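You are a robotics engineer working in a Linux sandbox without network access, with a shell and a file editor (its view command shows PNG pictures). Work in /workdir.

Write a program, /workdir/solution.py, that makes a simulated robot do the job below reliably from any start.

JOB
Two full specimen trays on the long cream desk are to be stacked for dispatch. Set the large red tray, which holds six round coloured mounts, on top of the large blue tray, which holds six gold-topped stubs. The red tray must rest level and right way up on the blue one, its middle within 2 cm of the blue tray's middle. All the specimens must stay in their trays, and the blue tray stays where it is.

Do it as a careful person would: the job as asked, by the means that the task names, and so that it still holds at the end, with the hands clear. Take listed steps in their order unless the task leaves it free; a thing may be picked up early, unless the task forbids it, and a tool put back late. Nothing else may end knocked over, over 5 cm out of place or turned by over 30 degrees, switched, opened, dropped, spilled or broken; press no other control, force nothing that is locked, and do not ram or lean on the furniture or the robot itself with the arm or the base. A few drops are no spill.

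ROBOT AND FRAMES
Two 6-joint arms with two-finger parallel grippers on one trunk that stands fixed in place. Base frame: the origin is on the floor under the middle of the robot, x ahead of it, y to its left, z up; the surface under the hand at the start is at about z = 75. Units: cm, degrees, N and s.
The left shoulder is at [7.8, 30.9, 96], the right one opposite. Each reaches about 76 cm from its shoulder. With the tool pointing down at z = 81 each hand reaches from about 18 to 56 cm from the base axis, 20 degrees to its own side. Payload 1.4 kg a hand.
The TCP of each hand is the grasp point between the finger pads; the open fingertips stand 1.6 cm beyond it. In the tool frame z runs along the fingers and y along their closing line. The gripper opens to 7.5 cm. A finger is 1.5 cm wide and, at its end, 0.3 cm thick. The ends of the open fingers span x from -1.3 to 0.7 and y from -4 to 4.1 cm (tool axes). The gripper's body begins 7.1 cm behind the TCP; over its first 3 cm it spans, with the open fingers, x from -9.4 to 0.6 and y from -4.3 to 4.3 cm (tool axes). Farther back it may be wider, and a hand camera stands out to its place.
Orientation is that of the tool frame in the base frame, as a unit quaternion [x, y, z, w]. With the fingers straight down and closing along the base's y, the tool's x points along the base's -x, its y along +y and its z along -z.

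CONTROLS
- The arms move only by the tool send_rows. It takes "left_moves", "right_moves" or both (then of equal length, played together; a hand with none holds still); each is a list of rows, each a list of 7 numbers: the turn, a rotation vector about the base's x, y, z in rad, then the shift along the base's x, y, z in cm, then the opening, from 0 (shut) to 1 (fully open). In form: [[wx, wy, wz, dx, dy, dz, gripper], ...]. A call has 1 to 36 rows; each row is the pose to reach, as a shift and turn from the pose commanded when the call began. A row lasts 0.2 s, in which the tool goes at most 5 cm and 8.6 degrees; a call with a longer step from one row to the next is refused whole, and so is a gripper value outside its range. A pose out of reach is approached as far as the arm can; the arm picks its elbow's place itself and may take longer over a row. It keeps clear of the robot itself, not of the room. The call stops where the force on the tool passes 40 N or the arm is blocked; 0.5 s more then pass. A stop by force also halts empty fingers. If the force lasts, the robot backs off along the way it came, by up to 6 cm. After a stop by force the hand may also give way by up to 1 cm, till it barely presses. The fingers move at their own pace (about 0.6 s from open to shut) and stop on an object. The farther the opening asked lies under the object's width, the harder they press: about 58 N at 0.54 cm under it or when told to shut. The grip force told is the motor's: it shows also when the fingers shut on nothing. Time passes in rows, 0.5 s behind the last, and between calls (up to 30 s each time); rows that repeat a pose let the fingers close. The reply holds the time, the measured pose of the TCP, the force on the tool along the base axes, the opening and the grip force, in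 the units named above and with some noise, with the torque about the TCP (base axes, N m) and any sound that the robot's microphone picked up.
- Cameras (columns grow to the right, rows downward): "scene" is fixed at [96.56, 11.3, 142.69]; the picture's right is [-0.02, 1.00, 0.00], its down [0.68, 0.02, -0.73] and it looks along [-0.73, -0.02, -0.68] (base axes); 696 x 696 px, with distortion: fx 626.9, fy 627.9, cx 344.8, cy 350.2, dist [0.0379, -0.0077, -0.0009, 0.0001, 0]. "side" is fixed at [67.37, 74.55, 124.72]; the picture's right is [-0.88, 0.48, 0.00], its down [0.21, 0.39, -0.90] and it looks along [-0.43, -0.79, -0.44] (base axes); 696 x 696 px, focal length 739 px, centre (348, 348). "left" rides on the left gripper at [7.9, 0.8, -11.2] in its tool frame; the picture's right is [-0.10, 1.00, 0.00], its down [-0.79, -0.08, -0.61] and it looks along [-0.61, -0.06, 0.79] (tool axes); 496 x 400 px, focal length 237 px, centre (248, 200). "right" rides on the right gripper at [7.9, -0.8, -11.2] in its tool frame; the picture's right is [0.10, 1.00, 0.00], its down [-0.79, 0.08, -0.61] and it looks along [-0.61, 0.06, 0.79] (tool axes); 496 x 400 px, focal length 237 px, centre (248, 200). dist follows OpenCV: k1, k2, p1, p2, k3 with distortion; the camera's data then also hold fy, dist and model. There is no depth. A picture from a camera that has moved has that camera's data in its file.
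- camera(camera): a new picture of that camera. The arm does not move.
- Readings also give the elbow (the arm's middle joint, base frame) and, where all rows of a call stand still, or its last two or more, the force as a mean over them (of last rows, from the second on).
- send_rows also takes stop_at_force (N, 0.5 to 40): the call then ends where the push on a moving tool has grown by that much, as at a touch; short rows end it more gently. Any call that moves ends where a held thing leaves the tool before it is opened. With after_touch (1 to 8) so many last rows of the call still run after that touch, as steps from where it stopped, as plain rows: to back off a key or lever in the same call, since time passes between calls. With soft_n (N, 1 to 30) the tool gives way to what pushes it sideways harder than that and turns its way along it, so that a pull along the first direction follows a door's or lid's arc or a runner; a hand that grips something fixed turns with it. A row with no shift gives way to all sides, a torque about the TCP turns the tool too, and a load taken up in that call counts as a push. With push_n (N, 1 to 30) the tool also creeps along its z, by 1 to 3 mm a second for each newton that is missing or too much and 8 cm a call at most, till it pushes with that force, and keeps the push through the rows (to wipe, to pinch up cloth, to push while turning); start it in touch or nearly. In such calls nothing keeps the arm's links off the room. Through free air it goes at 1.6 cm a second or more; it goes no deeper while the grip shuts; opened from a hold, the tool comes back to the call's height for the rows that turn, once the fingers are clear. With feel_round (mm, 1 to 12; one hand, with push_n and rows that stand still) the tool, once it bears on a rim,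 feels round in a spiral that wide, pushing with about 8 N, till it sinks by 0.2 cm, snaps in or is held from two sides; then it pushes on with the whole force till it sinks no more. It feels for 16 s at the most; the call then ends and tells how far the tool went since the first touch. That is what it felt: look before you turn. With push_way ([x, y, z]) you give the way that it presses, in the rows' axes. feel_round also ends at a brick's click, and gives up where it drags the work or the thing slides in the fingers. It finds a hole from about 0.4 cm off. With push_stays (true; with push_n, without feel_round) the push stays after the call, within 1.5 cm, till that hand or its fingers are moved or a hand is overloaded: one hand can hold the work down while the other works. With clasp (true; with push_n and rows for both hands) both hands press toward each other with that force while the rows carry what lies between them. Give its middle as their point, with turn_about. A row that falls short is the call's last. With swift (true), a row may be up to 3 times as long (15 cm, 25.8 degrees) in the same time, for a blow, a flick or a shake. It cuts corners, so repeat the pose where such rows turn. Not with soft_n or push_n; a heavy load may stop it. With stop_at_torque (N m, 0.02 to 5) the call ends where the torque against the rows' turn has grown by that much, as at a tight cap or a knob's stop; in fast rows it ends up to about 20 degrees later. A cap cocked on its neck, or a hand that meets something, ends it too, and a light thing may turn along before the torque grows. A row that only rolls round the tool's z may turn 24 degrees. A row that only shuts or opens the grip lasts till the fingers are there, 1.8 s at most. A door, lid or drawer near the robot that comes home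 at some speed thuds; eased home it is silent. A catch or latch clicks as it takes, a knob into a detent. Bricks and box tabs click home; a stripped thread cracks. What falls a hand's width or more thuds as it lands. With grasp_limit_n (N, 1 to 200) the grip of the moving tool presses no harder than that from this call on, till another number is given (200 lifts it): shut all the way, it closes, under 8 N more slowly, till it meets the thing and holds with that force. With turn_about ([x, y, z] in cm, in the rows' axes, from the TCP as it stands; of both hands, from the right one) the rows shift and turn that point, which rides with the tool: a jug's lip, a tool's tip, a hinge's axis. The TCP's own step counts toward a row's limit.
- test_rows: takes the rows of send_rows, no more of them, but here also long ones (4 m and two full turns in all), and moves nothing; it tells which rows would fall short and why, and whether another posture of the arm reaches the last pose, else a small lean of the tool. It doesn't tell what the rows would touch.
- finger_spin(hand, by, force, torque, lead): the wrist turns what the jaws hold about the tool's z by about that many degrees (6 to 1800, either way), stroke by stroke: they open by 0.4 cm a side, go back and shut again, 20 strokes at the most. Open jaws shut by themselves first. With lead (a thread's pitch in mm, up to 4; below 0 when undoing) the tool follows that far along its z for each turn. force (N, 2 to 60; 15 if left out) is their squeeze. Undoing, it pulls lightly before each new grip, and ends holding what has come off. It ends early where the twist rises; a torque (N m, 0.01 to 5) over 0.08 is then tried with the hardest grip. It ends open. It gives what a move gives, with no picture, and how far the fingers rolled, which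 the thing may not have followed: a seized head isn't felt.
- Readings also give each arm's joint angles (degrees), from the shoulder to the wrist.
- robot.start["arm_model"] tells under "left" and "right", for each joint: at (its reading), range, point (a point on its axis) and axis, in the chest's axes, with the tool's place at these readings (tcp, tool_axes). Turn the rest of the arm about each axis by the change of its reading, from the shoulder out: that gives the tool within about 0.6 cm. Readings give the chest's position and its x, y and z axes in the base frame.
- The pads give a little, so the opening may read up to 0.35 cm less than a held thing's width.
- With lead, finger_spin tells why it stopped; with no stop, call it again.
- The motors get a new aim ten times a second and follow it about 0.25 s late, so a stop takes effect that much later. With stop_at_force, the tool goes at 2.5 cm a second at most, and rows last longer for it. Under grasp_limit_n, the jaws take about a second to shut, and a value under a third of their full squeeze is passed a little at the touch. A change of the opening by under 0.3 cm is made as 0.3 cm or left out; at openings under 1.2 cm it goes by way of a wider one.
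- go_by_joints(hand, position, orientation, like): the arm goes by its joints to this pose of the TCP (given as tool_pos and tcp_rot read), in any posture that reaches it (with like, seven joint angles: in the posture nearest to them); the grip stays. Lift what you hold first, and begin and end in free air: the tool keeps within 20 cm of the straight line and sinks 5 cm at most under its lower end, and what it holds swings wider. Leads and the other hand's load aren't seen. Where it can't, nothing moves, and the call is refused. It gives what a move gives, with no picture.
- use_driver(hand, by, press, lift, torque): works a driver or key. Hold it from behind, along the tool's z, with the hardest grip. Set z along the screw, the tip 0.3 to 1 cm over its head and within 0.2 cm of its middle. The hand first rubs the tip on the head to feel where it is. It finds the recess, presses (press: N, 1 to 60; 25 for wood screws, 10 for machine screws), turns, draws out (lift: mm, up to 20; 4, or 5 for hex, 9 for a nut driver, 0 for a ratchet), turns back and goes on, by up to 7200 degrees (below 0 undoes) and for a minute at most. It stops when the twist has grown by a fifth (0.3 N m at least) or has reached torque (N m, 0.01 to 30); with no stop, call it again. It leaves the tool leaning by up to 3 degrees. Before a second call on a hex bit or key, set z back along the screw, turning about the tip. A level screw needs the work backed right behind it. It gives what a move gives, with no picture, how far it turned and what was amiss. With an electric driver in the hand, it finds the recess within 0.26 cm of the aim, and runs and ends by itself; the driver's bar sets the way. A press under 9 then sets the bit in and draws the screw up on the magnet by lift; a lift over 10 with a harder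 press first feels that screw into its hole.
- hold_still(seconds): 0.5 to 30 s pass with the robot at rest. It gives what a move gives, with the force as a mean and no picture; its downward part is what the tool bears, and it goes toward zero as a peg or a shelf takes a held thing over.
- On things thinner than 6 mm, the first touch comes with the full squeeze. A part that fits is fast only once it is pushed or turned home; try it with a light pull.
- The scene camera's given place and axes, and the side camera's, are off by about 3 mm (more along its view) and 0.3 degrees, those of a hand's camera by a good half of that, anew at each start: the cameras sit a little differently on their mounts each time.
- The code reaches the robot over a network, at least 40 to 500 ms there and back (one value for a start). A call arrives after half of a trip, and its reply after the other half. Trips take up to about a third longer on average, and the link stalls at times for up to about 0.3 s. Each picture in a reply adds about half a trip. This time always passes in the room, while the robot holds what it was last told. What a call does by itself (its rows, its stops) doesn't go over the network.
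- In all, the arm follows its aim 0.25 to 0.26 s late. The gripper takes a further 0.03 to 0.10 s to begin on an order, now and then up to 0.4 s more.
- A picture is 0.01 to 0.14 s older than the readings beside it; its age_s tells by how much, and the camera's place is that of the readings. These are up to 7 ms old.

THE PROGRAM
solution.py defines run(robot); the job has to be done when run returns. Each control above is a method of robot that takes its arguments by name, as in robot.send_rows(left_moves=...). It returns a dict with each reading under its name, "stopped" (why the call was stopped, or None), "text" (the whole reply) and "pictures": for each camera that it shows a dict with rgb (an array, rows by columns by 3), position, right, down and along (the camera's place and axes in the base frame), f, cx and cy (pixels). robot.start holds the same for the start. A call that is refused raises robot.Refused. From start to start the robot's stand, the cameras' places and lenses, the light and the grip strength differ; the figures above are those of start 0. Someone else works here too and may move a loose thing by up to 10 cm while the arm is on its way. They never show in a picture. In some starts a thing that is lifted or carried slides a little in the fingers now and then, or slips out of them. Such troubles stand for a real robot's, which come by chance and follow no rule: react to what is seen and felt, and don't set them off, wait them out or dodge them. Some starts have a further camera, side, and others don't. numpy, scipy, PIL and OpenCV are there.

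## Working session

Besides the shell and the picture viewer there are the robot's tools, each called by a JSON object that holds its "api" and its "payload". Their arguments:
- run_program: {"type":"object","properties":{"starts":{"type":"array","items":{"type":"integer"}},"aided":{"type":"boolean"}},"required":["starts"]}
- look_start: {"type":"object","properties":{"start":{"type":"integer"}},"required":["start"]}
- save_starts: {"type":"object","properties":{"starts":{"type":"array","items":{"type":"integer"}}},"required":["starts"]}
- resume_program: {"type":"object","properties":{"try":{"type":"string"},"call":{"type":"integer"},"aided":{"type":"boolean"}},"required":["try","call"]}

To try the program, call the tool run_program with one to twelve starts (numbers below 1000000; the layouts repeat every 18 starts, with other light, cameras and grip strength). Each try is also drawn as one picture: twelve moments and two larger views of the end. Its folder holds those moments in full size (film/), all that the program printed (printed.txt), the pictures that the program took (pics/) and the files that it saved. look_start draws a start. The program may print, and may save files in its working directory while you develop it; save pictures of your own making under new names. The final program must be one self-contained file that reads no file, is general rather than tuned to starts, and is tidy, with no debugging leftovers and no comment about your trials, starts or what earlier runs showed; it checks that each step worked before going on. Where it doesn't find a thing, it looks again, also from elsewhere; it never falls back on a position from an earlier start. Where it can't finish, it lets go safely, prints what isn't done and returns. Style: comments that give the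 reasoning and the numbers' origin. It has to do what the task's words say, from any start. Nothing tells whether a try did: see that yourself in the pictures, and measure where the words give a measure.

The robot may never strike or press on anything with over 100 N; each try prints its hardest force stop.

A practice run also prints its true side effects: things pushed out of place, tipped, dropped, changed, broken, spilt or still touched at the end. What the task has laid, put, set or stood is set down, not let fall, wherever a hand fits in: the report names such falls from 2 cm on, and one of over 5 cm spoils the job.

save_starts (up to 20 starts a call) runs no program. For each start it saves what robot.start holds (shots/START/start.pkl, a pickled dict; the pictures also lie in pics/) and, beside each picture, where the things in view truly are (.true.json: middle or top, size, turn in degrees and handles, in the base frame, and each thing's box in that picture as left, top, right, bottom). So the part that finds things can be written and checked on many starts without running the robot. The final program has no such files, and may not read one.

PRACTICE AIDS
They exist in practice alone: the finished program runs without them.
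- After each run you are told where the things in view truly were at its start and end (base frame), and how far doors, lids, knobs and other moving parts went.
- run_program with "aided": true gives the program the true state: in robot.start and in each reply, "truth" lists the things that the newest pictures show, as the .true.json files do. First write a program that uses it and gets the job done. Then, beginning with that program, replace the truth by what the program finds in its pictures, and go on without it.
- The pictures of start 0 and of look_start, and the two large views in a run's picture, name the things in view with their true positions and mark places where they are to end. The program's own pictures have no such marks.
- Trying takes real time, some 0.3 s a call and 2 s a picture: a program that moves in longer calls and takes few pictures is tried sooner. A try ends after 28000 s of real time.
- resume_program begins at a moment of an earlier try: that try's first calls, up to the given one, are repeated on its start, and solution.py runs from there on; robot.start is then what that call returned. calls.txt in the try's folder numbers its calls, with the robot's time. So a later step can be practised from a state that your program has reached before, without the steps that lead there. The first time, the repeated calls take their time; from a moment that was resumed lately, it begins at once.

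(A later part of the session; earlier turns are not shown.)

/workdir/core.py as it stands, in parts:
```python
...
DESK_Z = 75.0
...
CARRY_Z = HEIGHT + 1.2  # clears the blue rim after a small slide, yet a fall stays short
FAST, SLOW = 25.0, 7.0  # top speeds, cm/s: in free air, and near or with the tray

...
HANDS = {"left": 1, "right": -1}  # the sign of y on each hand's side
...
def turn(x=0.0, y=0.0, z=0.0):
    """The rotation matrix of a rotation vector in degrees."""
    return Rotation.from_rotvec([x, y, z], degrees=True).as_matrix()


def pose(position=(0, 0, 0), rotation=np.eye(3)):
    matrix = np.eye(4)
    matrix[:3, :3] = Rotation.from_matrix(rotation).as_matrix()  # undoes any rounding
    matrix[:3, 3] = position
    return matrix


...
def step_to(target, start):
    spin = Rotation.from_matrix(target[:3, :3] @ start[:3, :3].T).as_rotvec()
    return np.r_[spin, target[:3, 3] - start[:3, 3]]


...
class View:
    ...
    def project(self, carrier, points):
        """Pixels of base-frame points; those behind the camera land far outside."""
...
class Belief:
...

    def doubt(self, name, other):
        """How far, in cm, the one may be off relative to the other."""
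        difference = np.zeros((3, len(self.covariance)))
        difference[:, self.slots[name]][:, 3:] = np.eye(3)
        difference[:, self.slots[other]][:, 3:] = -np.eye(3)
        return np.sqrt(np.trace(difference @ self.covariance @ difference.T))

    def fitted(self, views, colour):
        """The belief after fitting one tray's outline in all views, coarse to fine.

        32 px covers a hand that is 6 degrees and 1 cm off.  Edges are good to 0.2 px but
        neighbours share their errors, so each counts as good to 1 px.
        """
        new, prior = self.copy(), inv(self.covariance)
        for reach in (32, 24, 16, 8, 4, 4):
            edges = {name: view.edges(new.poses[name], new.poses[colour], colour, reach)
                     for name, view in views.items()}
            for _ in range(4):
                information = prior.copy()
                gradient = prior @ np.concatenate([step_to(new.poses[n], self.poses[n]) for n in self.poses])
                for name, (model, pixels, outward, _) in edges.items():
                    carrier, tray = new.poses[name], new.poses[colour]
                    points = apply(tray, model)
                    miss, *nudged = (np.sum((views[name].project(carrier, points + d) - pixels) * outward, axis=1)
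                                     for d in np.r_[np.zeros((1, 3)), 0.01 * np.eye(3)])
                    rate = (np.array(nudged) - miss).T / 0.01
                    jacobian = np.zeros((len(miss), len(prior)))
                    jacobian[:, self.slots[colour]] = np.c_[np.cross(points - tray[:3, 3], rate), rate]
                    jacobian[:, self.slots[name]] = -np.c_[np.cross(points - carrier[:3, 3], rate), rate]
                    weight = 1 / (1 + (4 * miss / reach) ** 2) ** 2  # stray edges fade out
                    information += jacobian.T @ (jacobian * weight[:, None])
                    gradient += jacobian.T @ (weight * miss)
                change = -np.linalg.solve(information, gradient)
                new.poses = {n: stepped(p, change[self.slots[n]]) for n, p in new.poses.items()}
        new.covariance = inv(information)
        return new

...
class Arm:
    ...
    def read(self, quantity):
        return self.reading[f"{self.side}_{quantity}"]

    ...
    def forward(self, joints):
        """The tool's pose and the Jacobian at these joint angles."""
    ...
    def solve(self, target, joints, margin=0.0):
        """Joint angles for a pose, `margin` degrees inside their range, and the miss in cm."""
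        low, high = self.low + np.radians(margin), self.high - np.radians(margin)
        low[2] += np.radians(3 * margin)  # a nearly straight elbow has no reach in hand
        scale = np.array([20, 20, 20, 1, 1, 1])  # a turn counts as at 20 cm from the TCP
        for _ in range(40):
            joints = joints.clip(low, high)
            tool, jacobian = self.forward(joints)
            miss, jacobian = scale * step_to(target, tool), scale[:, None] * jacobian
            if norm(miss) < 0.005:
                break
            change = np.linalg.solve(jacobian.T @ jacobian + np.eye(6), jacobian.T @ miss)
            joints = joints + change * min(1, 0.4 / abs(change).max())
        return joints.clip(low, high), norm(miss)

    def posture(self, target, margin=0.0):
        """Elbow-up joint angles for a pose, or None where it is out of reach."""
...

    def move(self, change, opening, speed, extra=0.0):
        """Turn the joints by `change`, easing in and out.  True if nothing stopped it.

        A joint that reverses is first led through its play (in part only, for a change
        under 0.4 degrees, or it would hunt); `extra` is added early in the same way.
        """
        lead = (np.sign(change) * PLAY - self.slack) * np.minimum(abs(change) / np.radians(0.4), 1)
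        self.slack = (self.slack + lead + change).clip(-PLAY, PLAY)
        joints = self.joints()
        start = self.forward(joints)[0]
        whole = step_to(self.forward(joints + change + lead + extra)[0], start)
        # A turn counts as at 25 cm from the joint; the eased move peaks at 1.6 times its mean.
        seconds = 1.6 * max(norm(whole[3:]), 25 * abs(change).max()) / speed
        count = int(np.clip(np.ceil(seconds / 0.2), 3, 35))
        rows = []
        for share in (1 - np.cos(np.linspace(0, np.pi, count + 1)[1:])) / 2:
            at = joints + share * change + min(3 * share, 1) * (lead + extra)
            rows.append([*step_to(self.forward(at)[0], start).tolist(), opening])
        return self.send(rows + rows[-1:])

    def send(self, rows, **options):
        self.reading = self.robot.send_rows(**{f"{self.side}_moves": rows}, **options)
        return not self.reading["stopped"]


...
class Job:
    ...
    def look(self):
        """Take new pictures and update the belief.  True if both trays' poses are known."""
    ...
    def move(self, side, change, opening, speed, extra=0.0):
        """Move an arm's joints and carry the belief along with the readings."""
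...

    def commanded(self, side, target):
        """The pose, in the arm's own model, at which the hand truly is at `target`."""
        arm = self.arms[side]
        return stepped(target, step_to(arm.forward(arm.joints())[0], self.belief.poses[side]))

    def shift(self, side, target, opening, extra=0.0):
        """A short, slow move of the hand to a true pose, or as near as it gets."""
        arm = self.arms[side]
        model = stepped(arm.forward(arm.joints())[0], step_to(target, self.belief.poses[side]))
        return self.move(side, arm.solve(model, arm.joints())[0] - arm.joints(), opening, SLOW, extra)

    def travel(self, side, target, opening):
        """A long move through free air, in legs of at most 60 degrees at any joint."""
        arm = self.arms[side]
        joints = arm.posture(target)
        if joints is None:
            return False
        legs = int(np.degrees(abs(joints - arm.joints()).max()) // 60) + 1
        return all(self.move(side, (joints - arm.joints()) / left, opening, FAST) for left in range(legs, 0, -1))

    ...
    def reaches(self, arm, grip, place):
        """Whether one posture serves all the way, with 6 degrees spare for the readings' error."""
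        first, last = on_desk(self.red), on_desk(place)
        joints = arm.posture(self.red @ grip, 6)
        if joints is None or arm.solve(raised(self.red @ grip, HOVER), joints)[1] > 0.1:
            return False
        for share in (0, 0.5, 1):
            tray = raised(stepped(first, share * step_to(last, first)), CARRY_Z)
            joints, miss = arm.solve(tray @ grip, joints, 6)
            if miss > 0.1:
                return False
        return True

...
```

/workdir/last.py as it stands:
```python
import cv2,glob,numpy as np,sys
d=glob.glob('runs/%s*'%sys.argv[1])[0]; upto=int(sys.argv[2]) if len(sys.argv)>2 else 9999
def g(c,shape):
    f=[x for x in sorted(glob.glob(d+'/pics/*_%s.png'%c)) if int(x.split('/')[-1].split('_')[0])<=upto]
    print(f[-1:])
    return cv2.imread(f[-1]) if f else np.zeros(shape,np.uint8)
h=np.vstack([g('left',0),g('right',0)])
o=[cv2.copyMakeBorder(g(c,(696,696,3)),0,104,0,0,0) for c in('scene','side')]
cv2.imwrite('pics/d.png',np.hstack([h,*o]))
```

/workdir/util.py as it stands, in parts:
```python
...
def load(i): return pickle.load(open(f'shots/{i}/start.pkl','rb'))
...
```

```bash
cd /workdir && cut -c1-260 runs/005_start0/log.txt
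```

```text
  look True red [58.02 5.19 75.00|45.1 -0.0 0.0] rel [33.11 -0.00 -2.20|-0.0 -0.0 0.0] blue [34.67 -18.29 75.00|45.1 0.0 -0.0] sc130/1 ri95/0 le87/0 si157/0 | sc127/0 ri152/0 le0/0 si162/0 
PLAN left (1, 0) [0.00 6.85 2.30|180.0 20.0 -180.0] [34.67 -18.29 77.20|45.1 0.0 -0.0]
 travel left [44.39 31.92 94.47|-158.1 6.0 172.0] None [-1.1, 32.3, 0.0, 70.6, 74.3, 99.5, 21.0]
 travel left [53.98 9.63 87.43|-134.6 20.3 -179.2] None [24.6, 62.1, 0.0, 33.6, 76.3, 108.7, 68.5]
  look True red [58.03 5.22 75.00|45.1 -0.0 0.0] rel [33.12 0.00 -2.19|-0.0 -0.0 0.0] blue [34.66 -18.25 75.00|45.1 0.0 -0.0] sc128/1 ri95/0 le102/0 si159/0 | sc125/0 ri152/0 le0/0 si138/0 
 shift left [-0.99 1.47 -4.44|1.1 2.9 3.4] miss [-0.11 0.33 0.23|0.4 -0.1 -0.1] None [4.7, -3.0, 0.1] 2.51 [23.4, 60.1, 0.0, 46.8, 68.9, 109.2, 70.7] t 8.9
  look True red [58.03 5.23 75.00|45.0 0.0 0.0] rel [33.12 0.00 -2.19|-0.1 -0.0 0.0] blue [34.65 -18.23 75.00|45.1 0.0 -0.0] sc130/1 ri89/0 le77/0 si143/0 | sc127/1 ri151/0 le0/0 si114/0 
 shift left [0.57 -0.16 -3.37|-0.1 0.4 0.1] miss [-0.16 0.03 -0.07|0.1 -0.0 -0.0] None [-2.6, 0.8, 1.0] 2.51 [23.3, 63.9, 0.0, 47.3, 65.1, 109.2, 70.7] t 11.8
  look True red [58.03 5.23 75.00|45.1 0.0 0.0] rel [33.12 0.01 -2.19|-0.0 -0.0 0.0] blue [34.65 -18.23 75.00|45.1 0.0 -0.0] sc104/4 ri89/0 le73/0 si122/1 | sc126/0 ri152/0 le0/0 si126/0 
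 shift left [0.19 -0.06 -1.66|-0.1 0.0 0.0] miss [-0.14 0.08 -0.13|0.3 0.4 0.0] None [-1.8, 0.4, 1.4] 2.51 [23.2, 65.8, 0.0, 47.8, 63.1, 109.1, 70.8] t 14.2
  look True red [58.03 5.23 75.00|45.0 0.0 0.0] rel [33.11 0.00 -2.19|-0.1 0.0 0.0] blue [34.65 -18.22 75.00|45.1 0.0 -0.0] sc97/2 ri79/0 le68/0 si109/1 | sc127/0 ri151/0 le0/0 si136/0 
 shift left [0.16 -0.04 -0.75|-0.2 -0.4 -0.1] miss [-0.02 0.01 -0.28|-0.3 0.1 0.0] None [0.6, -1.1, 2.6] 2.5 [23.1, 66.4, 0.0, 49.0, 60.9, 108.9, 70.5] t 16.8
  look True red [58.04 5.23 75.00|45.0 0.0 0.0] rel [33.12 -0.01 -2.19|-0.1 0.0 0.0] blue [34.65 -18.22 74.99|45.1 0.0 -0.0] sc92/3 ri76/0 le64/0 si99/0 | sc127/0 ri152/0 le0/0 si134/1 
 shift left [-0.00 -0.00 3.40|0.0 -0.0 0.0] miss [-0.37 0.25 -0.01|0.3 0.8 -0.1] None [11.2, -6.1, -3.0] 0.24 [23.0, 64.0, 0.0, 45.9, 67.0, 108.9, 70.5] t 21.9
  look True red [57.69 5.51 78.01|44.9 0.4 1.4] rel [33.08 0.43 0.83|-0.2 0.4 1.5] blue [34.64 -18.22 74.99|45.1 0.0 -0.0] sc72/1 ri42/1 le51/0 si71/0 | sc129/0 ri150/0 le0/0 si122/3 depth 1.82
 shift left [-5.81 -5.93 0.21|-0.7 -1.3 0.1] miss [-0.10 0.16 0.01|0.3 0.3 -0.2] None [4.9, -3.7, -3.5] 0.24 [32.1, 55.1, 0.0, 62.4, 61.4, 109.3, 79.9] t 25.8
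  look True red [51.63 -0.34 78.69|45.1 0.3 0.1] rel [24.67 0.59 1.50|0.0 0.3 0.1] blue [34.63 -18.24 74.99|45.1 0.0 -0.0] sc82/0 ri56/2 le55/9 si86/1 | sc91/0 ri150/0 le0/0 si77/1 depth 1.87
 shift left [-5.68 -5.97 -0.30|0.1 -0.3 -0.0] miss [-0.13 0.28 0.05|0.6 -0.3 0.4] None [1.9, 0.2, -2.9] 0.24 [42.1, 53.4, 0.0, 66.3, 63.0, 110.1, 90.9] t 29.6
  look True red [45.76 -6.24 78.31|45.5 -0.1 0.6] rel [16.39 0.58 1.12|0.4 -0.1 0.6] blue [34.59 -18.25 74.99|45.0 0.0 -0.0] sc77/0 ri70/1 le49/0 si80/0 | sc73/2 ri101/0 le0/0 si63/0 depth 1.92
 shift left [-5.58 -5.97 0.02|-0.5 -0.4 -0.2] miss [0.41 0.03 0.20|0.0 -0.4 -0.1] None [-2.5, 3.5, -2.8] 0.24 [51.7, 55.5, 0.0, 61.8, 67.8, 109.8, 100.9] t 33.6
  look True red [40.46 -12.46 78.47|45.5 0.1 -0.5] rel [8.25 -0.06 1.28|0.4 0.1 -0.5] blue [34.58 -18.26 74.99|45.0 0.0 -0.0] sc77/0 ri76/1 le49/1 si89/4 | sc57/0 ri62/0 le14/0 si60/1 depth 1.91
 shift left [-5.83 -5.77 -0.01|0.4 0.3 -0.4] miss [4.02 3.57 -0.03|-0.2 -0.4 0.5] None [-6.7, 11.4, -2.3] 0.24 [55.0, 58.1, 0.0, 57.1, 71.1, 109.6, 104.3] t 36.2
  look True red [38.62 -14.74 78.38|45.3 0.2 -0.4] rel [5.33 -0.37 1.18|0.3 0.1 -0.4] blue [34.59 -18.25 74.99|45.0 0.0 -0.0] sc63/4 ri59/1 le46/0 si89/4 | sc36/0 ri46/6 le11/0 si58/2 depth 1.90
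 shift left [-4.00 -3.50 0.08|0.4 0.2 -0.3] miss [4.01 3.45 -0.05|-0.5 -0.3 0.2] None [-0.8, 2.2, -1.8] 0.24 [55.1, 58.2, 0.0, 56.7, 71.4, 109.6, 104.4] t 38.3
  look True red [38.60 -14.82 78.38|45.3 0.2 -0.4] rel [5.27 -0.41 1.19|0.3 0.1 -0.4] blue [34.59 -18.26 74.99|45.0 0.0 -0.0] sc64/1 ri61/1 le45/1 si87/5 | sc35/0 ri45/7 le11/0 si58/2 depth 1.91
 shift left [-3.98 -3.43 0.07|0.4 0.2 -0.3] miss [3.96 3.42 -0.09|-0.3 -0.0 0.3] None [-1.2, 3.3, -1.9] 0.24 [55.1, 58.3, 0.0, 56.7, 71.4, 109.6, 104.4] t 40.5
  look True red [38.59 -14.85 78.37|45.4 0.2 -0.4] rel [5.24 -0.41 1.18|0.4 0.2 -0.4] blue [34.60 -18.26 74.99|45.0 0.0 -0.0] sc65/1 ri59/2 le45/2 si89/4 | sc35/0 ri45/7 le12/0 si58/1 depth 1.91
 shift left [-3.96 -3.40 0.08|0.4 0.2 -0.4] miss [3.96 3.40 -0.08|-0.4 -0.2 0.4] None [-2.6, 4.4, -2.1] 0.24 [55.1, 58.3, 0.0, 56.7, 71.4, 109.6, 104.4] t 42.5
  look True red [38.58 -14.86 78.36|45.4 0.1 -0.4] rel [5.23 -0.41 1.17|0.4 0.1 -0.4] blue [34.60 -18.27 74.99|45.0 0.0 -0.0] sc62/2 ri58/0 le44/1 si91/4 | sc35/0 ri45/7 le11/0 si57/0 depth 1.90
 shift left [-3.95 -3.39 0.09|0.4 0.2 -0.4] miss [3.94 3.38 -0.09|-0.4 -0.2 0.4] None [-2.7, 3.8, -2.5] 0.24 [55.1, 58.3, 0.0, 56.7, 71.4, 109.6, 104.4] t 44.4
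  look True red [38.60 -14.86 78.36|45.3 0.2 -0.4] rel [5.24 -0.41 1.17|0.3 0.2 -0.4] blue [34.60 -18.27 74.99|45.0 -0.0 -0.0] sc63/3 ri59/0 le44/1 si90/4 | sc35/0 ri45/7 le11/0 si58/1 depth 1.90
 shift left [-3.96 -3.40 0.09|0.4 0.2 -0.3] miss [3.96 3.39 -0.10|-0.4 -0.2 0.3] None [-1.7, 4.2, -1.6] 0.24 [55.1, 58.3, 0.0, 56.6, 71.4, 109.5, 104.4] t 46.2
  look True red [38.58 -14.88 78.36|45.4 0.1 -0.4] rel [5.22 -0.42 1.17|0.3 0.1 -0.4] blue [34.60 -18.28 74.99|45.0 -0.0 -0.0] sc64/1 ri59/0 le44/1 si91/4 | sc36/0 ri46/7 le12/0 si58/0 depth 1.90
 shift left [-3.94 -3.38 0.09|0.4 0.2 -0.3] miss [3.93 3.37 -0.09|-0.4 -0.2 0.3] None [-2.2, 3.0, -2.5] 0.24 [55.1, 58.3, 0.0, 56.6, 71.4, 109.5, 104.4] t 48.0
  look True red [38.58 -14.89 78.35|45.3 0.2 -0.4] rel [5.22 -0.42 1.17|0.3 0.2 -0.4] blue [34.60 -18.28 74.99|45.0 -0.0 -0.0] sc63/1 ri62/0 le44/1 si89/4 | sc35/0 ri45/7 le11/0 si58/0 depth 1.90
 shift left [-3.95 -3.38 0.09|0.4 0.2 -0.3] miss [3.95 3.38 -0.09|-0.4 -0.2 0.3] None [-2.0, 2.8, -1.7] 0.24 [55.1, 58.3, 0.0, 56.6, 71.4, 109.5, 104.4] t 49.9
  look True red [38.57 -14.90 78.35|45.3 0.1 -0.4] rel [5.21 -0.41 1.16|0.3 0.2 -0.4] blue [34.60 -18.29 74.99|45.0 -0.0 -0.0] sc61/2 ri65/0 le44/1 si92/5 | sc35/0 ri46/7 le11/0 si58/0 depth 1.91
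 shift left [-3.94 -3.38 0.09|0.4 0.2 -0.3] miss [3.93 3.37 -0.10|-0.4 -0.2 0.3] None [-2.1, 4.3, -2.9] 0.24 [55.1, 58.3, 0.0, 56.6, 71.4, 109.5, 104.4] t 51.9
  look True red [38.56 -14.91 78.34|45.3 0.1 -0.4] rel [5.20 -0.41 1.16|0.3 0.2 -0.4] blue [34.60 -18.29 74.98|45.0 -0.0 0.0] sc67/1 ri59/0 le44/1 si89/5 | sc35/0 ri45/7 le11/0 si58/0 depth 1.90
 shift left [-3.93 -3.37 0.10|0.4 0.2 -0.3] miss [3.93 3.37 -0.10|-0.4 -0.1 0.3] None [-1.6, 3.4, -1.5] 0.24 [55.1, 58.3, 0.0, 56.6, 71.4, 109.5, 104.4] t 53.8
  look True red [38.56 -14.92 78.34|45.3 0.2 -0.4] rel [5.19 -0.41 1.16|0.3 0.2 -0.4] blue [34.59 -18.30 74.98|45.0 -0.0 0.0] sc65/1 ri60/0 le44/1 si89/5 | sc35/0 ri45/7 le10/0 si58/0 depth 1.90
 shift left [-3.93 -3.37 0.11|0.4 0.2 -0.3] miss [3.93 3.36 -0.11|-0.4 -0.2 0.3] None [-2.1, 3.6, -1.9] 0.24 [55.1, 58.3, 0.0, 56.6, 71.4, 109.5, 104.4] t 55.7
  look True red [38.56 -14.92 78.34|45.3 0.2 -0.4] rel [5.19 -0.41 1.15|0.3 0.2 -0.4] blue [34.59 -18.30 74.98|45.0 -0.0 0.0] sc66/1 ri56/0 le44/1 si90/5 | sc35/0 ri45/7 le11/0 si58/0 depth 1.90
 shift left [0.00 0.00 5.00|0.0 0.0 0.0] miss [0.17 -0.17 -3.93|-0.6 -0.4 0.1] None [2.0, -3.3, -1.9] 2.43 [55.1, 58.2, 0.0, 56.8, 70.9, 109.6, 104.3] t 61.8
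```

View /workdir/runs/005_start0/film.png

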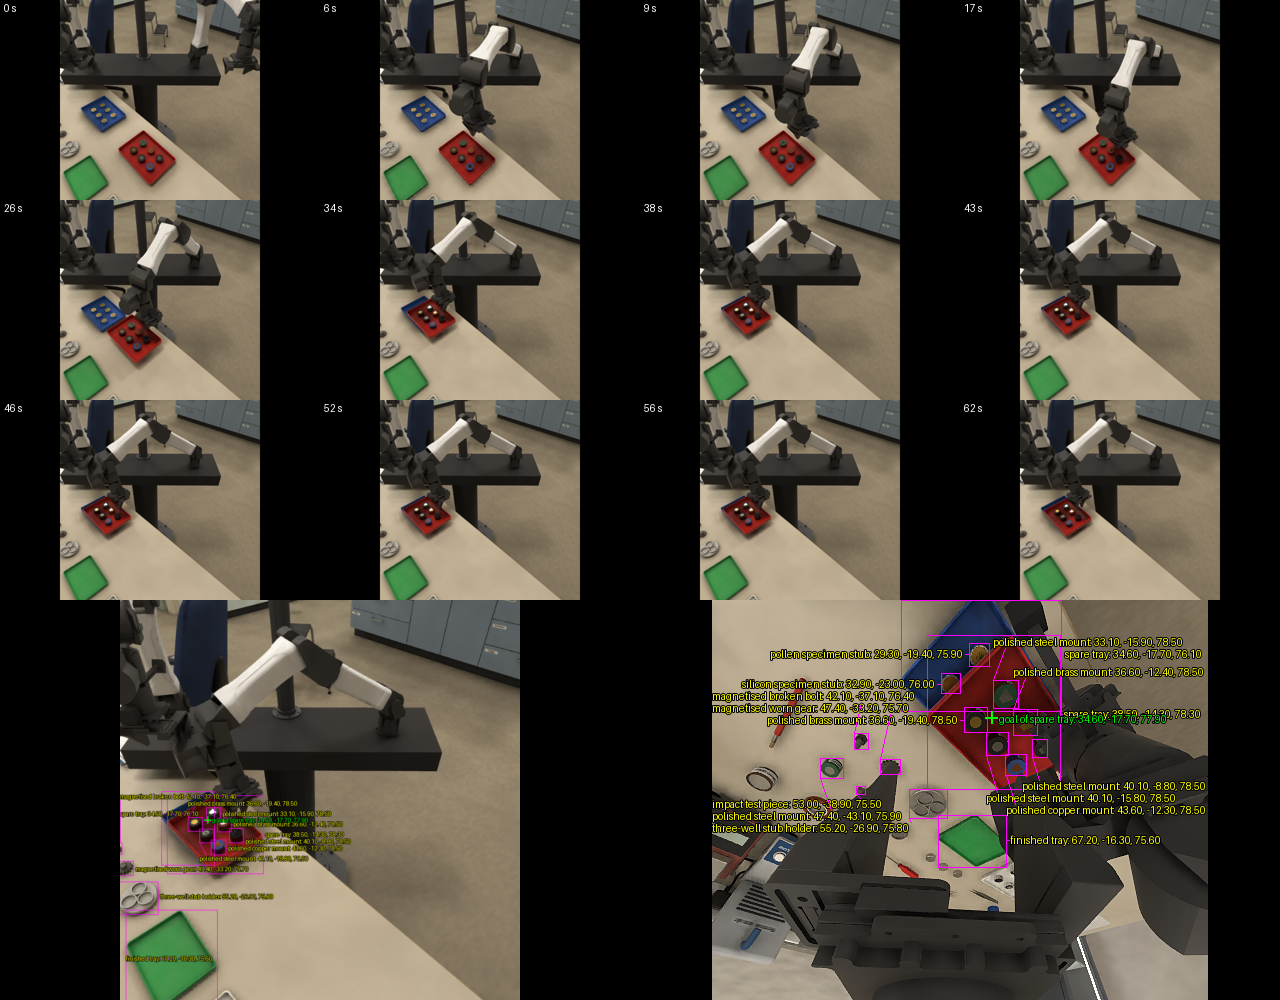

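```bash
cd /workdir && tail -8 runs/005_start0/calls.txt | cut -c1-400; grep -n "park\|right" probe2.py | head -30; cat > t4.py <<'E'
from core import *; from util import *
class R:
    def __init__(s,st): s.start=st
    def camera(s,camera): return s.start
j=Job(R(load(0))); j.look()
for side in HANDS:
  a=j.arms[side]
  print(side,np.degrees(a.low),np.degrees(a.high))
  for spot in ((34.6,-17.7),(34.6,-10.6),(31,-7),(45, 0), (55, 20), (45, -25), (65, -5), (30, 0)):
    sign = HANDS[side]
    eye = np.array([np.clip(spot[0] - 10, 20, 35), sign * np.clip(sign * spot[1] + 26, 32, 44), DESK_Z + 30])
    ray = np.r_[spot, DESK_Z] - eye
    across = np.cross([1, 0, 0], ray)
    axes = np.c_[np.cross(across, ray), across, ray]
    rotation = axes / norm(axes, axis=0) @ turn(y=20)
    T=pose(eye - rotation @ j.mounts[side][:3, 3], rotation)
    q=a.posture(T)
    print(spot,T[:3,3].round(1),T[:3,0].round(2),T[:3,2].round(2),None if q is None else np.degrees(q).round(0))
E
python3 t4.py
```

```text
102 55.7 s send_rows
103 55.8 s camera
104 56.1 s camera
105 56.3 s camera
106 56.5 s camera
107 58.8 s send_rows
108 60.5 s send_rows
109 61.8 s send_rows
22:    send('right',diff(W,tool(S['r'],'right')),1,speed=20)
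23:    err={'left':np.zeros(6),'right':np.zeros(6)}
43:    ALL=('left','right',*names)
left [-148.  -88.    2.  -88.    2. -118.] [173. 118. 175.  88. 178. 118.]
(34.6, -17.7) [30.3 21.1 99.3] [-0.98  0.15  0.09] [-0.18 -0.84 -0.51] None
(34.6, -10.6) [30.5 21.6 98.6] [-0.99  0.13  0.09] [-0.16 -0.81 -0.57] [ -8.  19. 100.  86.  39. -25.]
(31, -7) [27.  21.9 98.2] [-0.99  0.12  0.09] [-0.15 -0.78 -0.6 ] [ -9.  11. 110.  83.  41. -24.]
(45, 0) [41.3 22.7 97.3] [-0.99  0.09  0.09] [-0.12 -0.72 -0.68] None
(55, 20) [44.1 37.2 97.7] [-0.99 -0.08 -0.1 ] [ 0.13 -0.62 -0.77] None
(45, -25) [40.5 20.7 99.9] [-0.98  0.17  0.09] [-0.19 -0.87 -0.46] None
(65, -5) [44.9 24.4 99.8] [-0.98 -0.16 -0.13] [ 0.21 -0.76 -0.62] [-11.  28.  78.  68.  38.  -2.]
(30, 0) [26.3 22.7 97.3] [-0.99  0.09  0.09] [-0.12 -0.72 -0.68] [ -9.   7. 113.  80.  46. -20.]
right [-148.  -88.    2.  -88.    2. -118.] [173. 118. 175.  88. 178. 118.]
(34.6, -17.7) [ 31.3 -35.3  96.5] [-0.99 -0.07  0.08] [-0.1   0.65 -0.75] None
(34.6, -10.6) [ 31.3 -28.2  96.5] [-0.99 -0.07  0.08] [-0.1   0.65 -0.75] [-16.  19.  97.  84.  53. -24.]
(31, -7) [ 27.7 -24.6  96.5] [-0.99 -0.07  0.08] [-0.1   0.65 -0.75] [-10.   8. 110.  78.  52. -18.]
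(45, 0) [ 41.4 -22.6  97.3] [-0.99 -0.09  0.09] [-0.12  0.72 -0.68] None
(55, 20) [ 42.6 -21.7 100. ] [-1.   -0.02  0.01] [-0.03  0.87 -0.5 ] None
(45, -25) [ 42.  -37.   95.5] [-1.   -0.04  0.06] [-0.07  0.53 -0.84] None
(65, -5) [ 45.8 -25.7  99.2] [-0.96  0.19 -0.21] [ 0.29  0.64 -0.71] [-10.  25.  81.  61.  47.   1.]
(30, 0) [ 26.4 -22.6  97.3] [-0.99 -0.09  0.09] [-0.12  0.72 -0.68] [ -9.   7. 112.  79.  46. -20.]
```

```bash
cd /workdir && sed -n 1,45p probe2.py; python3 last.py 004_start8 12
```

```text
import pickle
def tool(r,side): return pose(r[side+'_tool_pos'],Rotation.from_quat(r[side+'_tcp_rot']).as_matrix())
def run(robot):
    S={'r':robot.start}
    def send(side,d,op,speed=12,hold=2,**kw):
        n=int(np.clip(np.ceil(1.57*max(np.linalg.norm(d[3:])/(speed*.2),np.degrees(np.linalg.norm(d[:3]))/(speed/4))),2,36-hold))
        rows=[[*(d*(1-np.cos(np.pi*min(k,n)/n))/2).tolist(),op] for k in range(1,n+1+hold)]
        r0=S['r']; r=S['r']=robot.send_rows(**{side+'_moves':rows},**kw)
        print('send',side,fd(d),'got',fd(diff(tool(r,side),tool(r0,side))),r['stopped'],r[side+'_mean force'],r[side+'_moment'],r[side+'_opening'],r[side+'_grasp_force'],r[side+'_joint angles'])
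        return r
    names=[c for c in ('scene','side') if c in robot.start['pictures']]
    fixed=[setprior(View(robot.start['pictures'][c]),.3,.3) for c in names]
    trays={c:Body(search(fixed,c)[1],FLAT) for c in ('red','blue')}
    fit(fixed,trays)
    cal={c:v.T for c,v in zip(names,fixed)}
    red,blue=trays['red'].T,trays['blue'].T
    print(fmt(red),fmt(blue))
    R=np.diag([-1,1,-1.])@Rotation.from_rotvec([0,np.radians(-20),0]).as_matrix()
    grip=pose([0,6.85,2.4],R)
    W=pose(blue[:3,3]+[4,-20,20],Rotation.from_rotvec([np.radians(25),0,0]).as_matrix()@np.diag([-1,1,-1.]))
    send('right',diff(W,tool(S['r'],'right')),1,speed=20)
    err={'left':np.zeros(6),'right':np.zeros(6)}
    def look(cams=('left',),held=False,tag=''):
        nonlocal red
        vs=[];mount={}
        for c in cams:
            p=robot.camera(camera=c); v=View(p['pictures'][c])
            if c in err:
                t=tool(S['r'],c); mount[c]=inv(t)@v.read; v.T=moved(t,err[c])@mount[c]; setprior(v,*((5,1.5) if c=='left' or not held else (.05,.03)))
            else: v.T=cal[c]; setprior(v,.001,.001)
            vs.append(v)
        tr={'red':Body(red,FREE if held else FLAT if len(cams)>1 else [.001]*6)}
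        if len(cams)>1: tr['blue']=Body(blue,FLAT)
        st,C=fit(vs,tr,(30,20,12,6,3,3))
        for c,v in zip(cams,vs):
            if c in err: err[c]=diff(v.T@inv(mount[c]),tool(S['r'],c))
        red=tr['red'].T
        true=moved(tool(S['r'],'left'),err['left'])
        print('  look',tag,[x[:3] for x in st.values()],'err',fd(err['left']),'vs grip',fd(diff(inv(red)@true,grip)))
        if len(cams)>1: print('     red',fmt(red),'blue',fmt(tr['blue'].T),'rel',fmt(inv(tr['blue'].T)@red),[(t['centre'],t['yaw'],t['tilt']) for t in p.get('truth',[]) if t['name']=='spare tray'])
    def now(): return moved(tool(S['r'],'left'),err['left'])
    ALL=('left','right',*names)
    for k,h in enumerate((11,6,3,0.6,0)):
        send('left',diff(pose([0,0,h])@red@grip,now()),.33,speed=20 if k==0 else 6)
['runs/004_start8/pics/011_left.png']
['runs/004_start8/pics/007_right.png']
['runs/004_start8/pics/008_scene.png']
['runs/004_start8/pics/009_side.png']
```

View /workdir/pics/d.png

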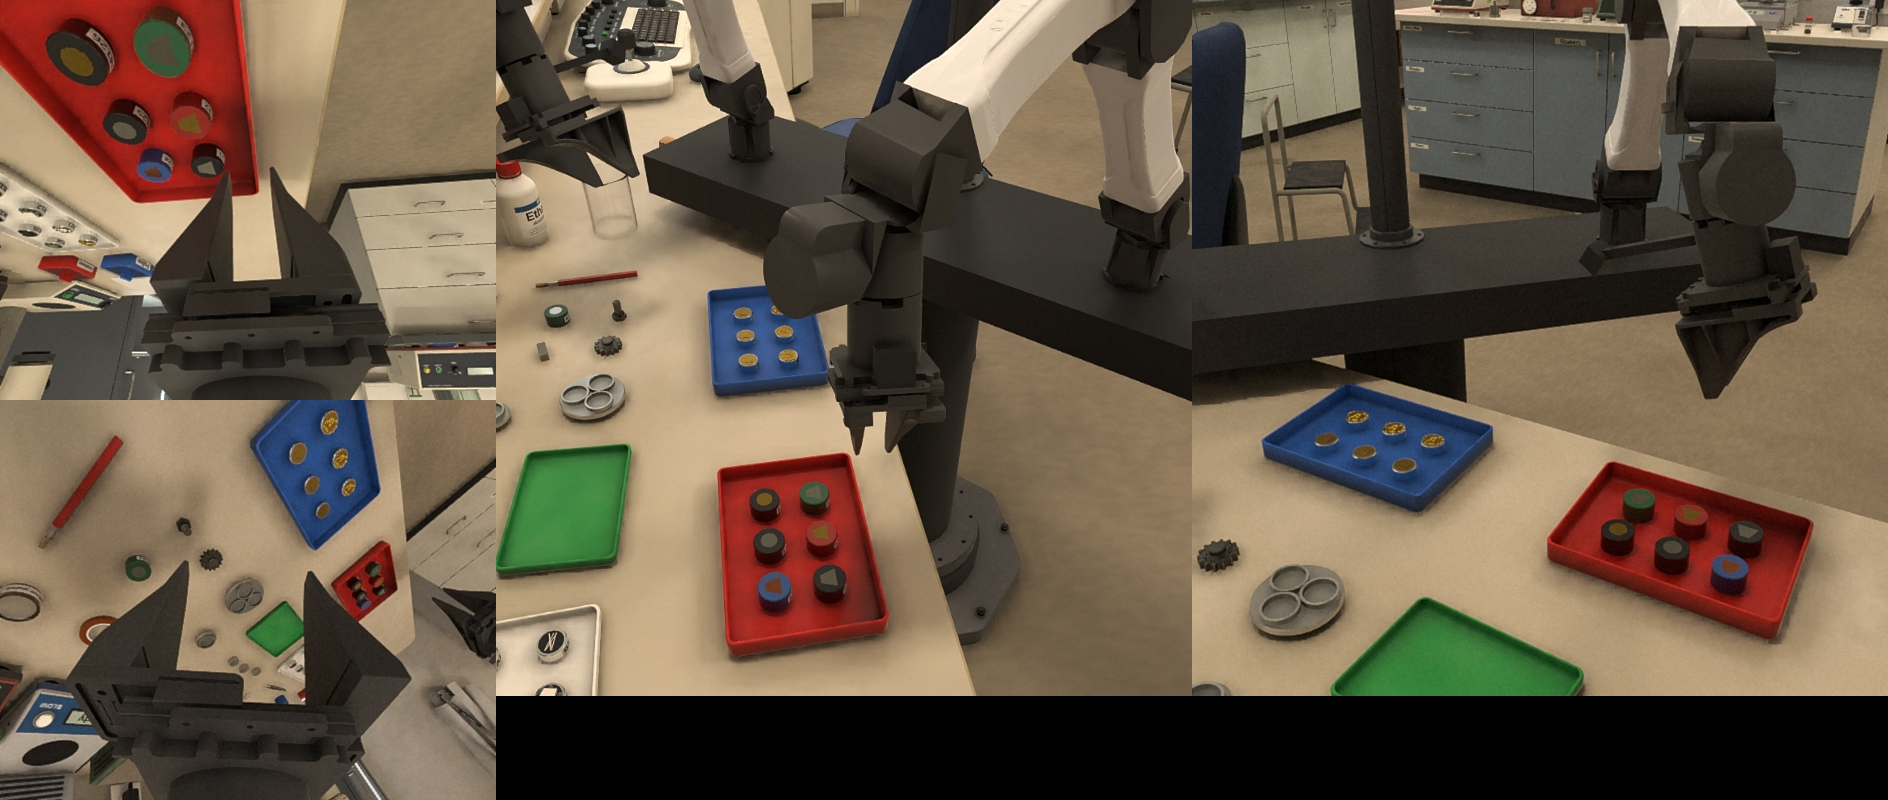

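```bash
cd /workdir && python3 - <<'E'
s=open('core.py').read()
old=s[s.index("            change = np.linalg.solve(jacobian.T @ jacobian + np.eye(6), jacobian.T @ miss)"):s.index("    def move(self, change, opening, speed, extra=0.0):")]
new='''            free = np.ones(6, bool)
            for _ in range(2):  # again without the joints that stand against their limits
                change = np.linalg.solve((jacobian * free).T @ (jacobian * free) + np.eye(6),
                                         (jacobian * free).T @ miss)
                free &= np.where(change > 0, joints < high, joints > low)
            joints = joints + change * min(1, 0.4 / (abs(change).max() + 1e-9))
        return joints.clip(low, high), norm(miss)

    def posture(self, target, margin=0.0):
        """The elbow-up joint angles that come nearest to a pose, and the miss in cm."""
        outward = target[:3, 3] - self.pivots[0]
        swing = np.arctan2(outward[1], outward[0]) * self.axes[0, 2]
        seeds = [np.r_[swing, np.radians([30, 90, 60, 90, roll])] for roll in (-60, 60)]
        return min((self.solve(target, seed, margin) for seed in seeds), key=lambda found: found[1])

'''
s=s.replace(old,new)
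s=s.replace('''        joints = arm.posture(target)
        if joints is None:
            return False
        legs''','''        joints = arm.posture(target, 3)[0]
        legs''')
s=s.replace('''        joints = arm.posture(self.red @ grip, 6)
        if joints is None or arm.solve''','''        joints, miss = arm.posture(self.red @ grip, 6)
        if miss > 0.1 or arm.solve''')
a=s.index("    def doubt(self"); b=s.index("    def fitted(self")
s=s[:a]+s[b:]
a=s.index("    def commanded(self"); b=s.index("    def shift(self")
s=s[:a]+s[b:]
open('core.py','w').write(s)
E
cat > t4.py <<'E'
from core import *; from util import *
class R:
    def __init__(s,st): s.start=st
    def camera(s,camera): return s.start
j=Job(R(load(0))); j.look()
for side in HANDS:
  a=j.arms[side]
  for spot in ((34.6,-17.7),(34.6,-10.6),(31,-7),(45, 0), (55, 20), (45, -25), (65, -5), (30, 0)):
    sign = HANDS[side]
    eye = np.array([np.clip(spot[0] - 10, 20, 35), sign * np.clip(sign * spot[1] + 26, 32, 44), DESK_Z + 30])
    ray = np.r_[spot, DESK_Z] - eye
    across = np.cross([1, 0, 0], ray)
    axes = np.c_[np.cross(across, ray), across, ray]
    rotation = axes / norm(axes, axis=0) @ turn(y=20)
    T=pose(eye - rotation @ j.mounts[side][:3, 3], rotation)
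    q,m=a.posture(T,3); F=a.forward(q)[0]
    print(spot,T[:3,3].round(1),T[:3,2].round(2),F[:3,3].round(1),F[:3,2].round(2),np.degrees(q).round(0),round(m,2),j.views[side].project(F,np.r_[spot,76][None]).round(0))
E
python3 t4.py
```

```text
(34.6, -17.7) [30.3 21.1 99.3] [-0.18 -0.84 -0.51] [30.2 20.6 98.8] [-0.14 -0.84 -0.52] [ -7.  18. 102.  85.  36. -25.] 1.04 [[247. 118.]]
(34.6, -10.6) [30.5 21.6 98.6] [-0.16 -0.81 -0.57] [30.5 21.5 98.4] [-0.15 -0.81 -0.57] [ -8.  18. 101.  85.  39. -24.] 0.3 [[250. 122.]]
(31, -7) [27.  21.9 98.2] [-0.15 -0.78 -0.6 ] [27.  21.9 98.2] [-0.15 -0.78 -0.6 ] [ -9.  11. 110.  83.  41. -24.] 0.0 [[251. 124.]]
(45, 0) [41.3 22.7 97.3] [-0.12 -0.72 -0.68] [41.1 22.5 97. ] [-0.09 -0.72 -0.69] [ -6.  36.  72.  85.  45. -13.] 0.93 [[249. 119.]]
(55, 20) [44.1 37.2 97.7] [ 0.13 -0.62 -0.77] [43.9 36.8 97.2] [ 0.18 -0.6  -0.78] [-24.  38.  62.  85.  52. -22.] 1.28 [[248. 120.]]
(45, -25) [40.5 20.7 99.9] [-0.19 -0.87 -0.46] [40.  19.6 99. ] [-0.07 -0.87 -0.49] [ -5.  34.  78.  85.  31. -18.] 2.97 [[243. 101.]]
(65, -5) [44.9 24.4 99.8] [ 0.21 -0.76 -0.62] [44.9 24.4 99.8] [ 0.21 -0.76 -0.62] [-11.  28.  78.  68.  38.  -2.] 0.0 [[252. 125.]]
(30, 0) [26.3 22.7 97.3] [-0.12 -0.72 -0.68] [26.3 22.7 97.3] [-0.12 -0.72 -0.68] [ -9.   7. 113.  80.  46. -20.] 0.0 [[251. 124.]]
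(34.6, -17.7) [ 31.3 -35.3  96.5] [-0.1   0.65 -0.75] [ 31.1 -34.6  95.3] [-0.03  0.62 -0.78] [-26.  21.  95.  85.  57. -33.] 2.12 [[252. 118.]]
(34.6, -10.6) [ 31.3 -28.2  96.5] [-0.1   0.65 -0.75] [ 31.3 -28.2  96.5] [-0.1   0.65 -0.75] [-16.  19.  97.  84.  53. -24.] 0.0 [[243. 125.]]
(31, -7) [ 27.7 -24.6  96.5] [-0.1   0.65 -0.75] [ 27.7 -24.6  96.5] [-0.1   0.65 -0.75] [-10.   8. 110.  78.  52. -18.] 0.0 [[243. 125.]]
(45, 0) [ 41.4 -22.6  97.3] [-0.12  0.72 -0.68] [ 41.2 -22.4  97. ] [-0.09  0.72 -0.69] [ -6.  37.  71.  85.  45. -13.] 0.9 [[245. 120.]]
(55, 20) [ 42.6 -21.7 100. ] [-0.03  0.87 -0.5 ] [ 42.4 -21.4  99.8] [ 0.01  0.86 -0.51] [ -8.  36.  72.  85.  31. -15.] 0.77 [[244. 119.]]
(45, -25) [ 42.  -37.   95.5] [-0.07  0.53 -0.84] [ 41.4 -36.4  94.4] [ 0.02  0.5  -0.86] [-21.  38.  67.  85.  61. -23.] 2.49 [[249. 117.]]
(65, -5) [ 45.8 -25.7  99.2] [ 0.29  0.64 -0.71] [ 45.8 -25.7  99.2] [ 0.29  0.64 -0.71] [-10.  25.  81.  61.  47.   1.] 0.0 [[242. 126.]]
(30, 0) [ 26.4 -22.6  97.3] [-0.12  0.72 -0.68] [ 26.4 -22.6  97.3] [-0.12  0.72 -0.68] [ -9.   7. 112.  79.  46. -20.] 0.0 [[243. 125.]]
```

```bash
cd /workdir && cat core.py dev.py > solution.py
```

```text
(no output)
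```

{"api": "run_program", "payload": {"starts": [0,8], "aided": true}}

```text
start 0: the program ran to its end; ended at 2 s after 5 calls; force stops 0; side effects: none; picture: runs/006_start0/film.png
truly, at the start (base frame, cm): spare tray middle [58.0, 5.7, 76.1], turned -135.0 degrees; spare tray middle [34.6, -17.7, 76.1], turned -135.0 degrees; silicon specimen stub middle [32.9, -23.0, 76.0], turned -135.0 degrees; pollen specimen stub middle [29.3, -19.4, 75.9], turned -135.0 degrees; silicon specimen stub middle [36.4, -19.4, 76.0], turned -135.0 degrees; pollen specimen stub middle [32.9, -15.9, 75.9], turned -135.0 degrees; silicon specimen stub middle [40.0, -15.9, 76.0], turned -135.0 degrees; pollen specimen stub middle [36.4, -12.4, 75.9], turned -135.0 degrees; magnetised broken bolt middle [42.1, -37.1, 76.4], turned -135.0 degrees; magnetised worn gear middle [47.4, -33.2, 75.7], turned -115.0 degrees; three-well stub holder middle [55.2, -26.9, 75.8], turned -135.0 degrees; polished steel mount middle [47.4, -43.1, 75.9], turned -135.0 degrees; paint brush middle [38.8, -47.5, 75.4], turned -131.0 degrees; impact test piece middle [53.0, -38.9, 75.5], turned -120.0 degrees; lab beaker middle [26.2, -55.9, 79.7], turned -135.0 degrees; polished brass mount middle [56.2, 0.4, 76.3], turned -135.0 degrees
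truly, at the end (base frame, cm): spare tray middle [58.0, 5.7, 76.1], turned -135.0 degrees; spare tray middle [34.6, -17.7, 76.1], turned -135.0 degrees; silicon specimen stub middle [32.9, -23.0, 76.0], turned -135.0 degrees; pollen specimen stub middle [29.3, -19.4, 75.9], turned -135.0 degrees; silicon specimen stub middle [36.4, -19.4, 76.0], turned -135.0 degrees; pollen specimen stub middle [32.9, -15.9, 75.9], turned -135.0 degrees; silicon specimen stub middle [40.0, -15.9, 76.0], turned -135.0 degrees; pollen specimen stub middle [36.4, -12.4, 75.9], turned -135.0 degrees; magnetised broken bolt middle [42.1, -37.1, 76.4], turned -135.0 degrees; magnetised worn gear middle [47.4, -33.2, 75.7], turned -115.0 degrees; three-well stub holder middle [55.2, -26.9, 75.8], turned -135.0 degrees; polished steel mount middle [47.4, -43.1, 75.9], turned -135.0 degrees; paint brush middle [38.8, -47.5, 75.4], turned -131.0 degrees; impact test piece middle [53.0, -38.9, 75.5], turned -120.0 degrees; lab beaker middle [26.2, -55.9, 79.7], turned -135.0 degrees; polished brass mount middle [56.2, 0.4, 76.3], turned -135.0 degrees
Not done: the trays are not stacked, as row 4 steps farther than a row can; nothing moved.

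start 8: the program ran to its end; ended at 1 s after 5 calls; force stops 0; side effects: none; picture: runs/006_start8/film.png
truly, at the start (base frame, cm): spare tray middle [54.4, 16.3, 76.1], turned -135.0 degrees; spare tray middle [31.1, -7.1, 76.1], turned -135.0 degrees; silicon specimen stub middle [29.3, -12.4, 76.0], turned -135.0 degrees; silicon specimen stub middle [32.9, -8.8, 76.0], turned -135.0 degrees; pollen specimen stub middle [25.8, -8.8, 75.9], turned -135.0 degrees; pollen specimen stub middle [29.3, -5.3, 75.9], turned -135.0 degrees; silicon specimen stub middle [36.4, -5.3, 76.0], turned -135.0 degrees; pollen specimen stub middle [32.9, -1.8, 75.9], turned -135.0 degrees; magnetised broken bolt middle [38.5, -26.5, 76.4], turned -135.0 degrees; magnetised worn gear middle [43.8, -22.6, 75.7], turned -115.0 degrees; polished steel mount middle [49.1, 14.5, 76.3], turned -135.0 degrees; three-well stub holder middle [51.6, -16.3, 75.8], turned -135.0 degrees; polished brass mount middle [52.7, 18.0, 76.3], turned -135.0 degrees; polished steel mount middle [43.8, -32.5, 75.9], turned -135.0 degrees; polished brass mount middle [52.7, 11.0, 76.3], turned -135.0 degrees; paint brush middle [35.3, -36.9, 75.4], turned -131.0 degrees
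truly, at the end (base frame, cm): spare tray middle [54.4, 16.3, 76.1], turned -135.0 degrees; spare tray middle [31.1, -7.1, 76.1], turned -135.0 degrees; silicon specimen stub middle [29.3, -12.4, 76.0], turned -135.0 degrees; silicon specimen stub middle [32.9, -8.8, 76.0], turned -135.0 degrees; pollen specimen stub middle [25.8, -8.8, 75.9], turned -135.0 degrees; pollen specimen stub middle [29.3, -5.3, 75.9], turned -135.0 degrees; silicon specimen stub middle [36.4, -5.3, 76.0], turned -135.0 degrees; pollen specimen stub middle [32.9, -1.8, 75.9], turned -135.0 degrees; magnetised broken bolt middle [38.5, -26.5, 76.4], turned -135.0 degrees; magnetised worn gear middle [43.8, -22.6, 75.7], turned -115.0 degrees; polished steel mount middle [49.1, 14.5, 76.3], turned -135.0 degrees; three-well stub holder middle [51.6, -16.3, 75.8], turned -135.0 degrees; polished brass mount middle [52.7, 18.0, 76.3], turned -135.0 degrees; polished steel mount middle [43.8, -32.5, 75.9], turned -135.0 degrees; polished brass mount middle [52.7, 11.0, 76.3], turned -135.0 degrees; paint brush middle [35.3, -36.9, 75.4], turned -131.0 degrees
Not done: the trays are not stacked, as row 4 steps farther than a row can; nothing moved.
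```

```bash
cd /workdir && python3 - <<'E'
s=open('core.py').read()
old=s[s.index("        start = self.forward(joints)[0]\n        whole"):s.index("    def send(self, rows, **options):")]
new='''        start = self.forward(joints)[0]
        # More rows, until none is too long; a turn counts as at 35 cm (8.2 degrees in 5 cm).
        for count in range(3, 36):
            shares = (1 - np.cos(np.linspace(0, np.pi, count + 1))) / 2
            path = [self.forward(joints + s * change + min(3 * s, 1) * (lead + extra))[0] for s in shares]
            steps = np.array([step_to(b, a) for a, b in zip(path, path[1:])])
            if max(35 * norm(steps[:, :3], axis=1).max(), norm(steps[:, 3:], axis=1).max()) < 0.2 * speed:
                break
        return self.send([[*step_to(at, start).tolist(), opening] for at in path[1:] + path[-1:]])

'''
s=s.replace(old,new)
s=s.replace("FAST, SLOW = 25.0, 7.0 ","FAST, SLOW = 24.0, 7.0 ")
open('core.py','w').write(s)
E
sed -n '/def move(self, change/,/def send/p' core.py; cat core.py dev.py > solution.py
```

```text
    def move(self, change, opening, speed, extra=0.0):
        """Turn the joints by `change`, easing in and out.  True if nothing stopped it.

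        A joint that reverses is first led through its play (in part only, for a change
        under 0.4 degrees, or it would hunt); `extra` is added early in the same way.
        """
        lead = (np.sign(change) * PLAY - self.slack) * np.minimum(abs(change) / np.radians(0.4), 1)
        self.slack = (self.slack + lead + change).clip(-PLAY, PLAY)
        joints = self.joints()
        start = self.forward(joints)[0]
        # More rows, until none is too long; a turn counts as at 35 cm (8.2 degrees in 5 cm).
        for count in range(3, 36):
            shares = (1 - np.cos(np.linspace(0, np.pi, count + 1))) / 2
            path = [self.forward(joints + s * change + min(3 * s, 1) * (lead + extra))[0] for s in shares]
            steps = np.array([step_to(b, a) for a, b in zip(path, path[1:])])
            if max(35 * norm(steps[:, :3], axis=1).max(), norm(steps[:, 3:], axis=1).max()) < 0.2 * speed:
                break
        return self.send([[*step_to(at, start).tolist(), opening] for at in path[1:] + path[-1:]])

    def send(self, rows, **options):
```

{"api": "run_program", "payload": {"starts": [0], "aided": true}}

```text
start 0: the program ran to its end; ended at 67 s after 95 calls; force stops 0; side effects: none; picture: runs/007_start0/film.png
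truly, at the start (base frame, cm): spare tray middle [58.0, 5.7, 76.1], turned -135.0 degrees; spare tray middle [34.6, -17.7, 76.1], turned -135.0 degrees; silicon specimen stub middle [32.9, -23.0, 76.0], turned -135.0 degrees; pollen specimen stub middle [29.3, -19.4, 75.9], turned -135.0 degrees; silicon specimen stub middle [36.4, -19.4, 76.0], turned -135.0 degrees; pollen specimen stub middle [32.9, -15.9, 75.9], turned -135.0 degrees; silicon specimen stub middle [40.0, -15.9, 76.0], turned -135.0 degrees; pollen specimen stub middle [36.4, -12.4, 75.9], turned -135.0 degrees; magnetised broken bolt middle [42.1, -37.1, 76.4], turned -135.0 degrees; magnetised worn gear middle [47.4, -33.2, 75.7], turned -115.0 degrees; three-well stub holder middle [55.2, -26.9, 75.8], turned -135.0 degrees; polished steel mount middle [47.4, -43.1, 75.9], turned -135.0 degrees; paint brush middle [38.8, -47.5, 75.4], turned -131.0 degrees; impact test piece middle [53.0, -38.9, 75.5], turned -120.0 degrees; lab beaker middle [26.2, -55.9, 79.7], turned -135.0 degrees; polished brass mount middle [56.2, 0.4, 76.3], turned -135.0 degrees
truly, at the end (base frame, cm): spare tray middle [34.7, -17.5, 78.3], turned -135.0 degrees; spare tray middle [34.6, -17.7, 76.1], turned -135.0 degrees; polished brass mount middle [33.0, -22.9, 78.5], turned -135.0 degrees; magnetised broken bolt middle [42.1, -37.1, 76.4], turned -135.0 degrees; polished steel mount middle [29.4, -19.4, 78.5], turned -135.0 degrees; paint brush middle [38.8, -47.5, 75.4], turned -131.0 degrees; polished steel mount middle [36.5, -19.3, 78.5], turned -135.0 degrees; magnetised worn gear middle [47.4, -33.2, 75.7], turned -115.0 degrees; polished brass mount middle [33.0, -15.8, 78.5], turned -135.0 degrees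; lab beaker middle [26.2, -55.9, 79.7], turned -135.0 degrees; polished steel mount middle [47.4, -43.1, 75.9], turned -135.0 degrees; polished copper mount middle [40.0, -15.8, 78.5], turned -135.0 degrees; polished steel mount middle [36.5, -12.3, 78.5], turned -135.0 degrees; impact test piece middle [53.0, -38.9, 75.5], turned -120.0 degrees; ethanol bottle cap middle [36.1, -64.3, 87.2], turned -135.0 degrees; three-well stub holder middle [55.2, -26.9, 75.8], turned -135.0 degrees
Done: the red tray rests on the blue one, 0.09 cm off its middle and level to 0.1 degrees.
```

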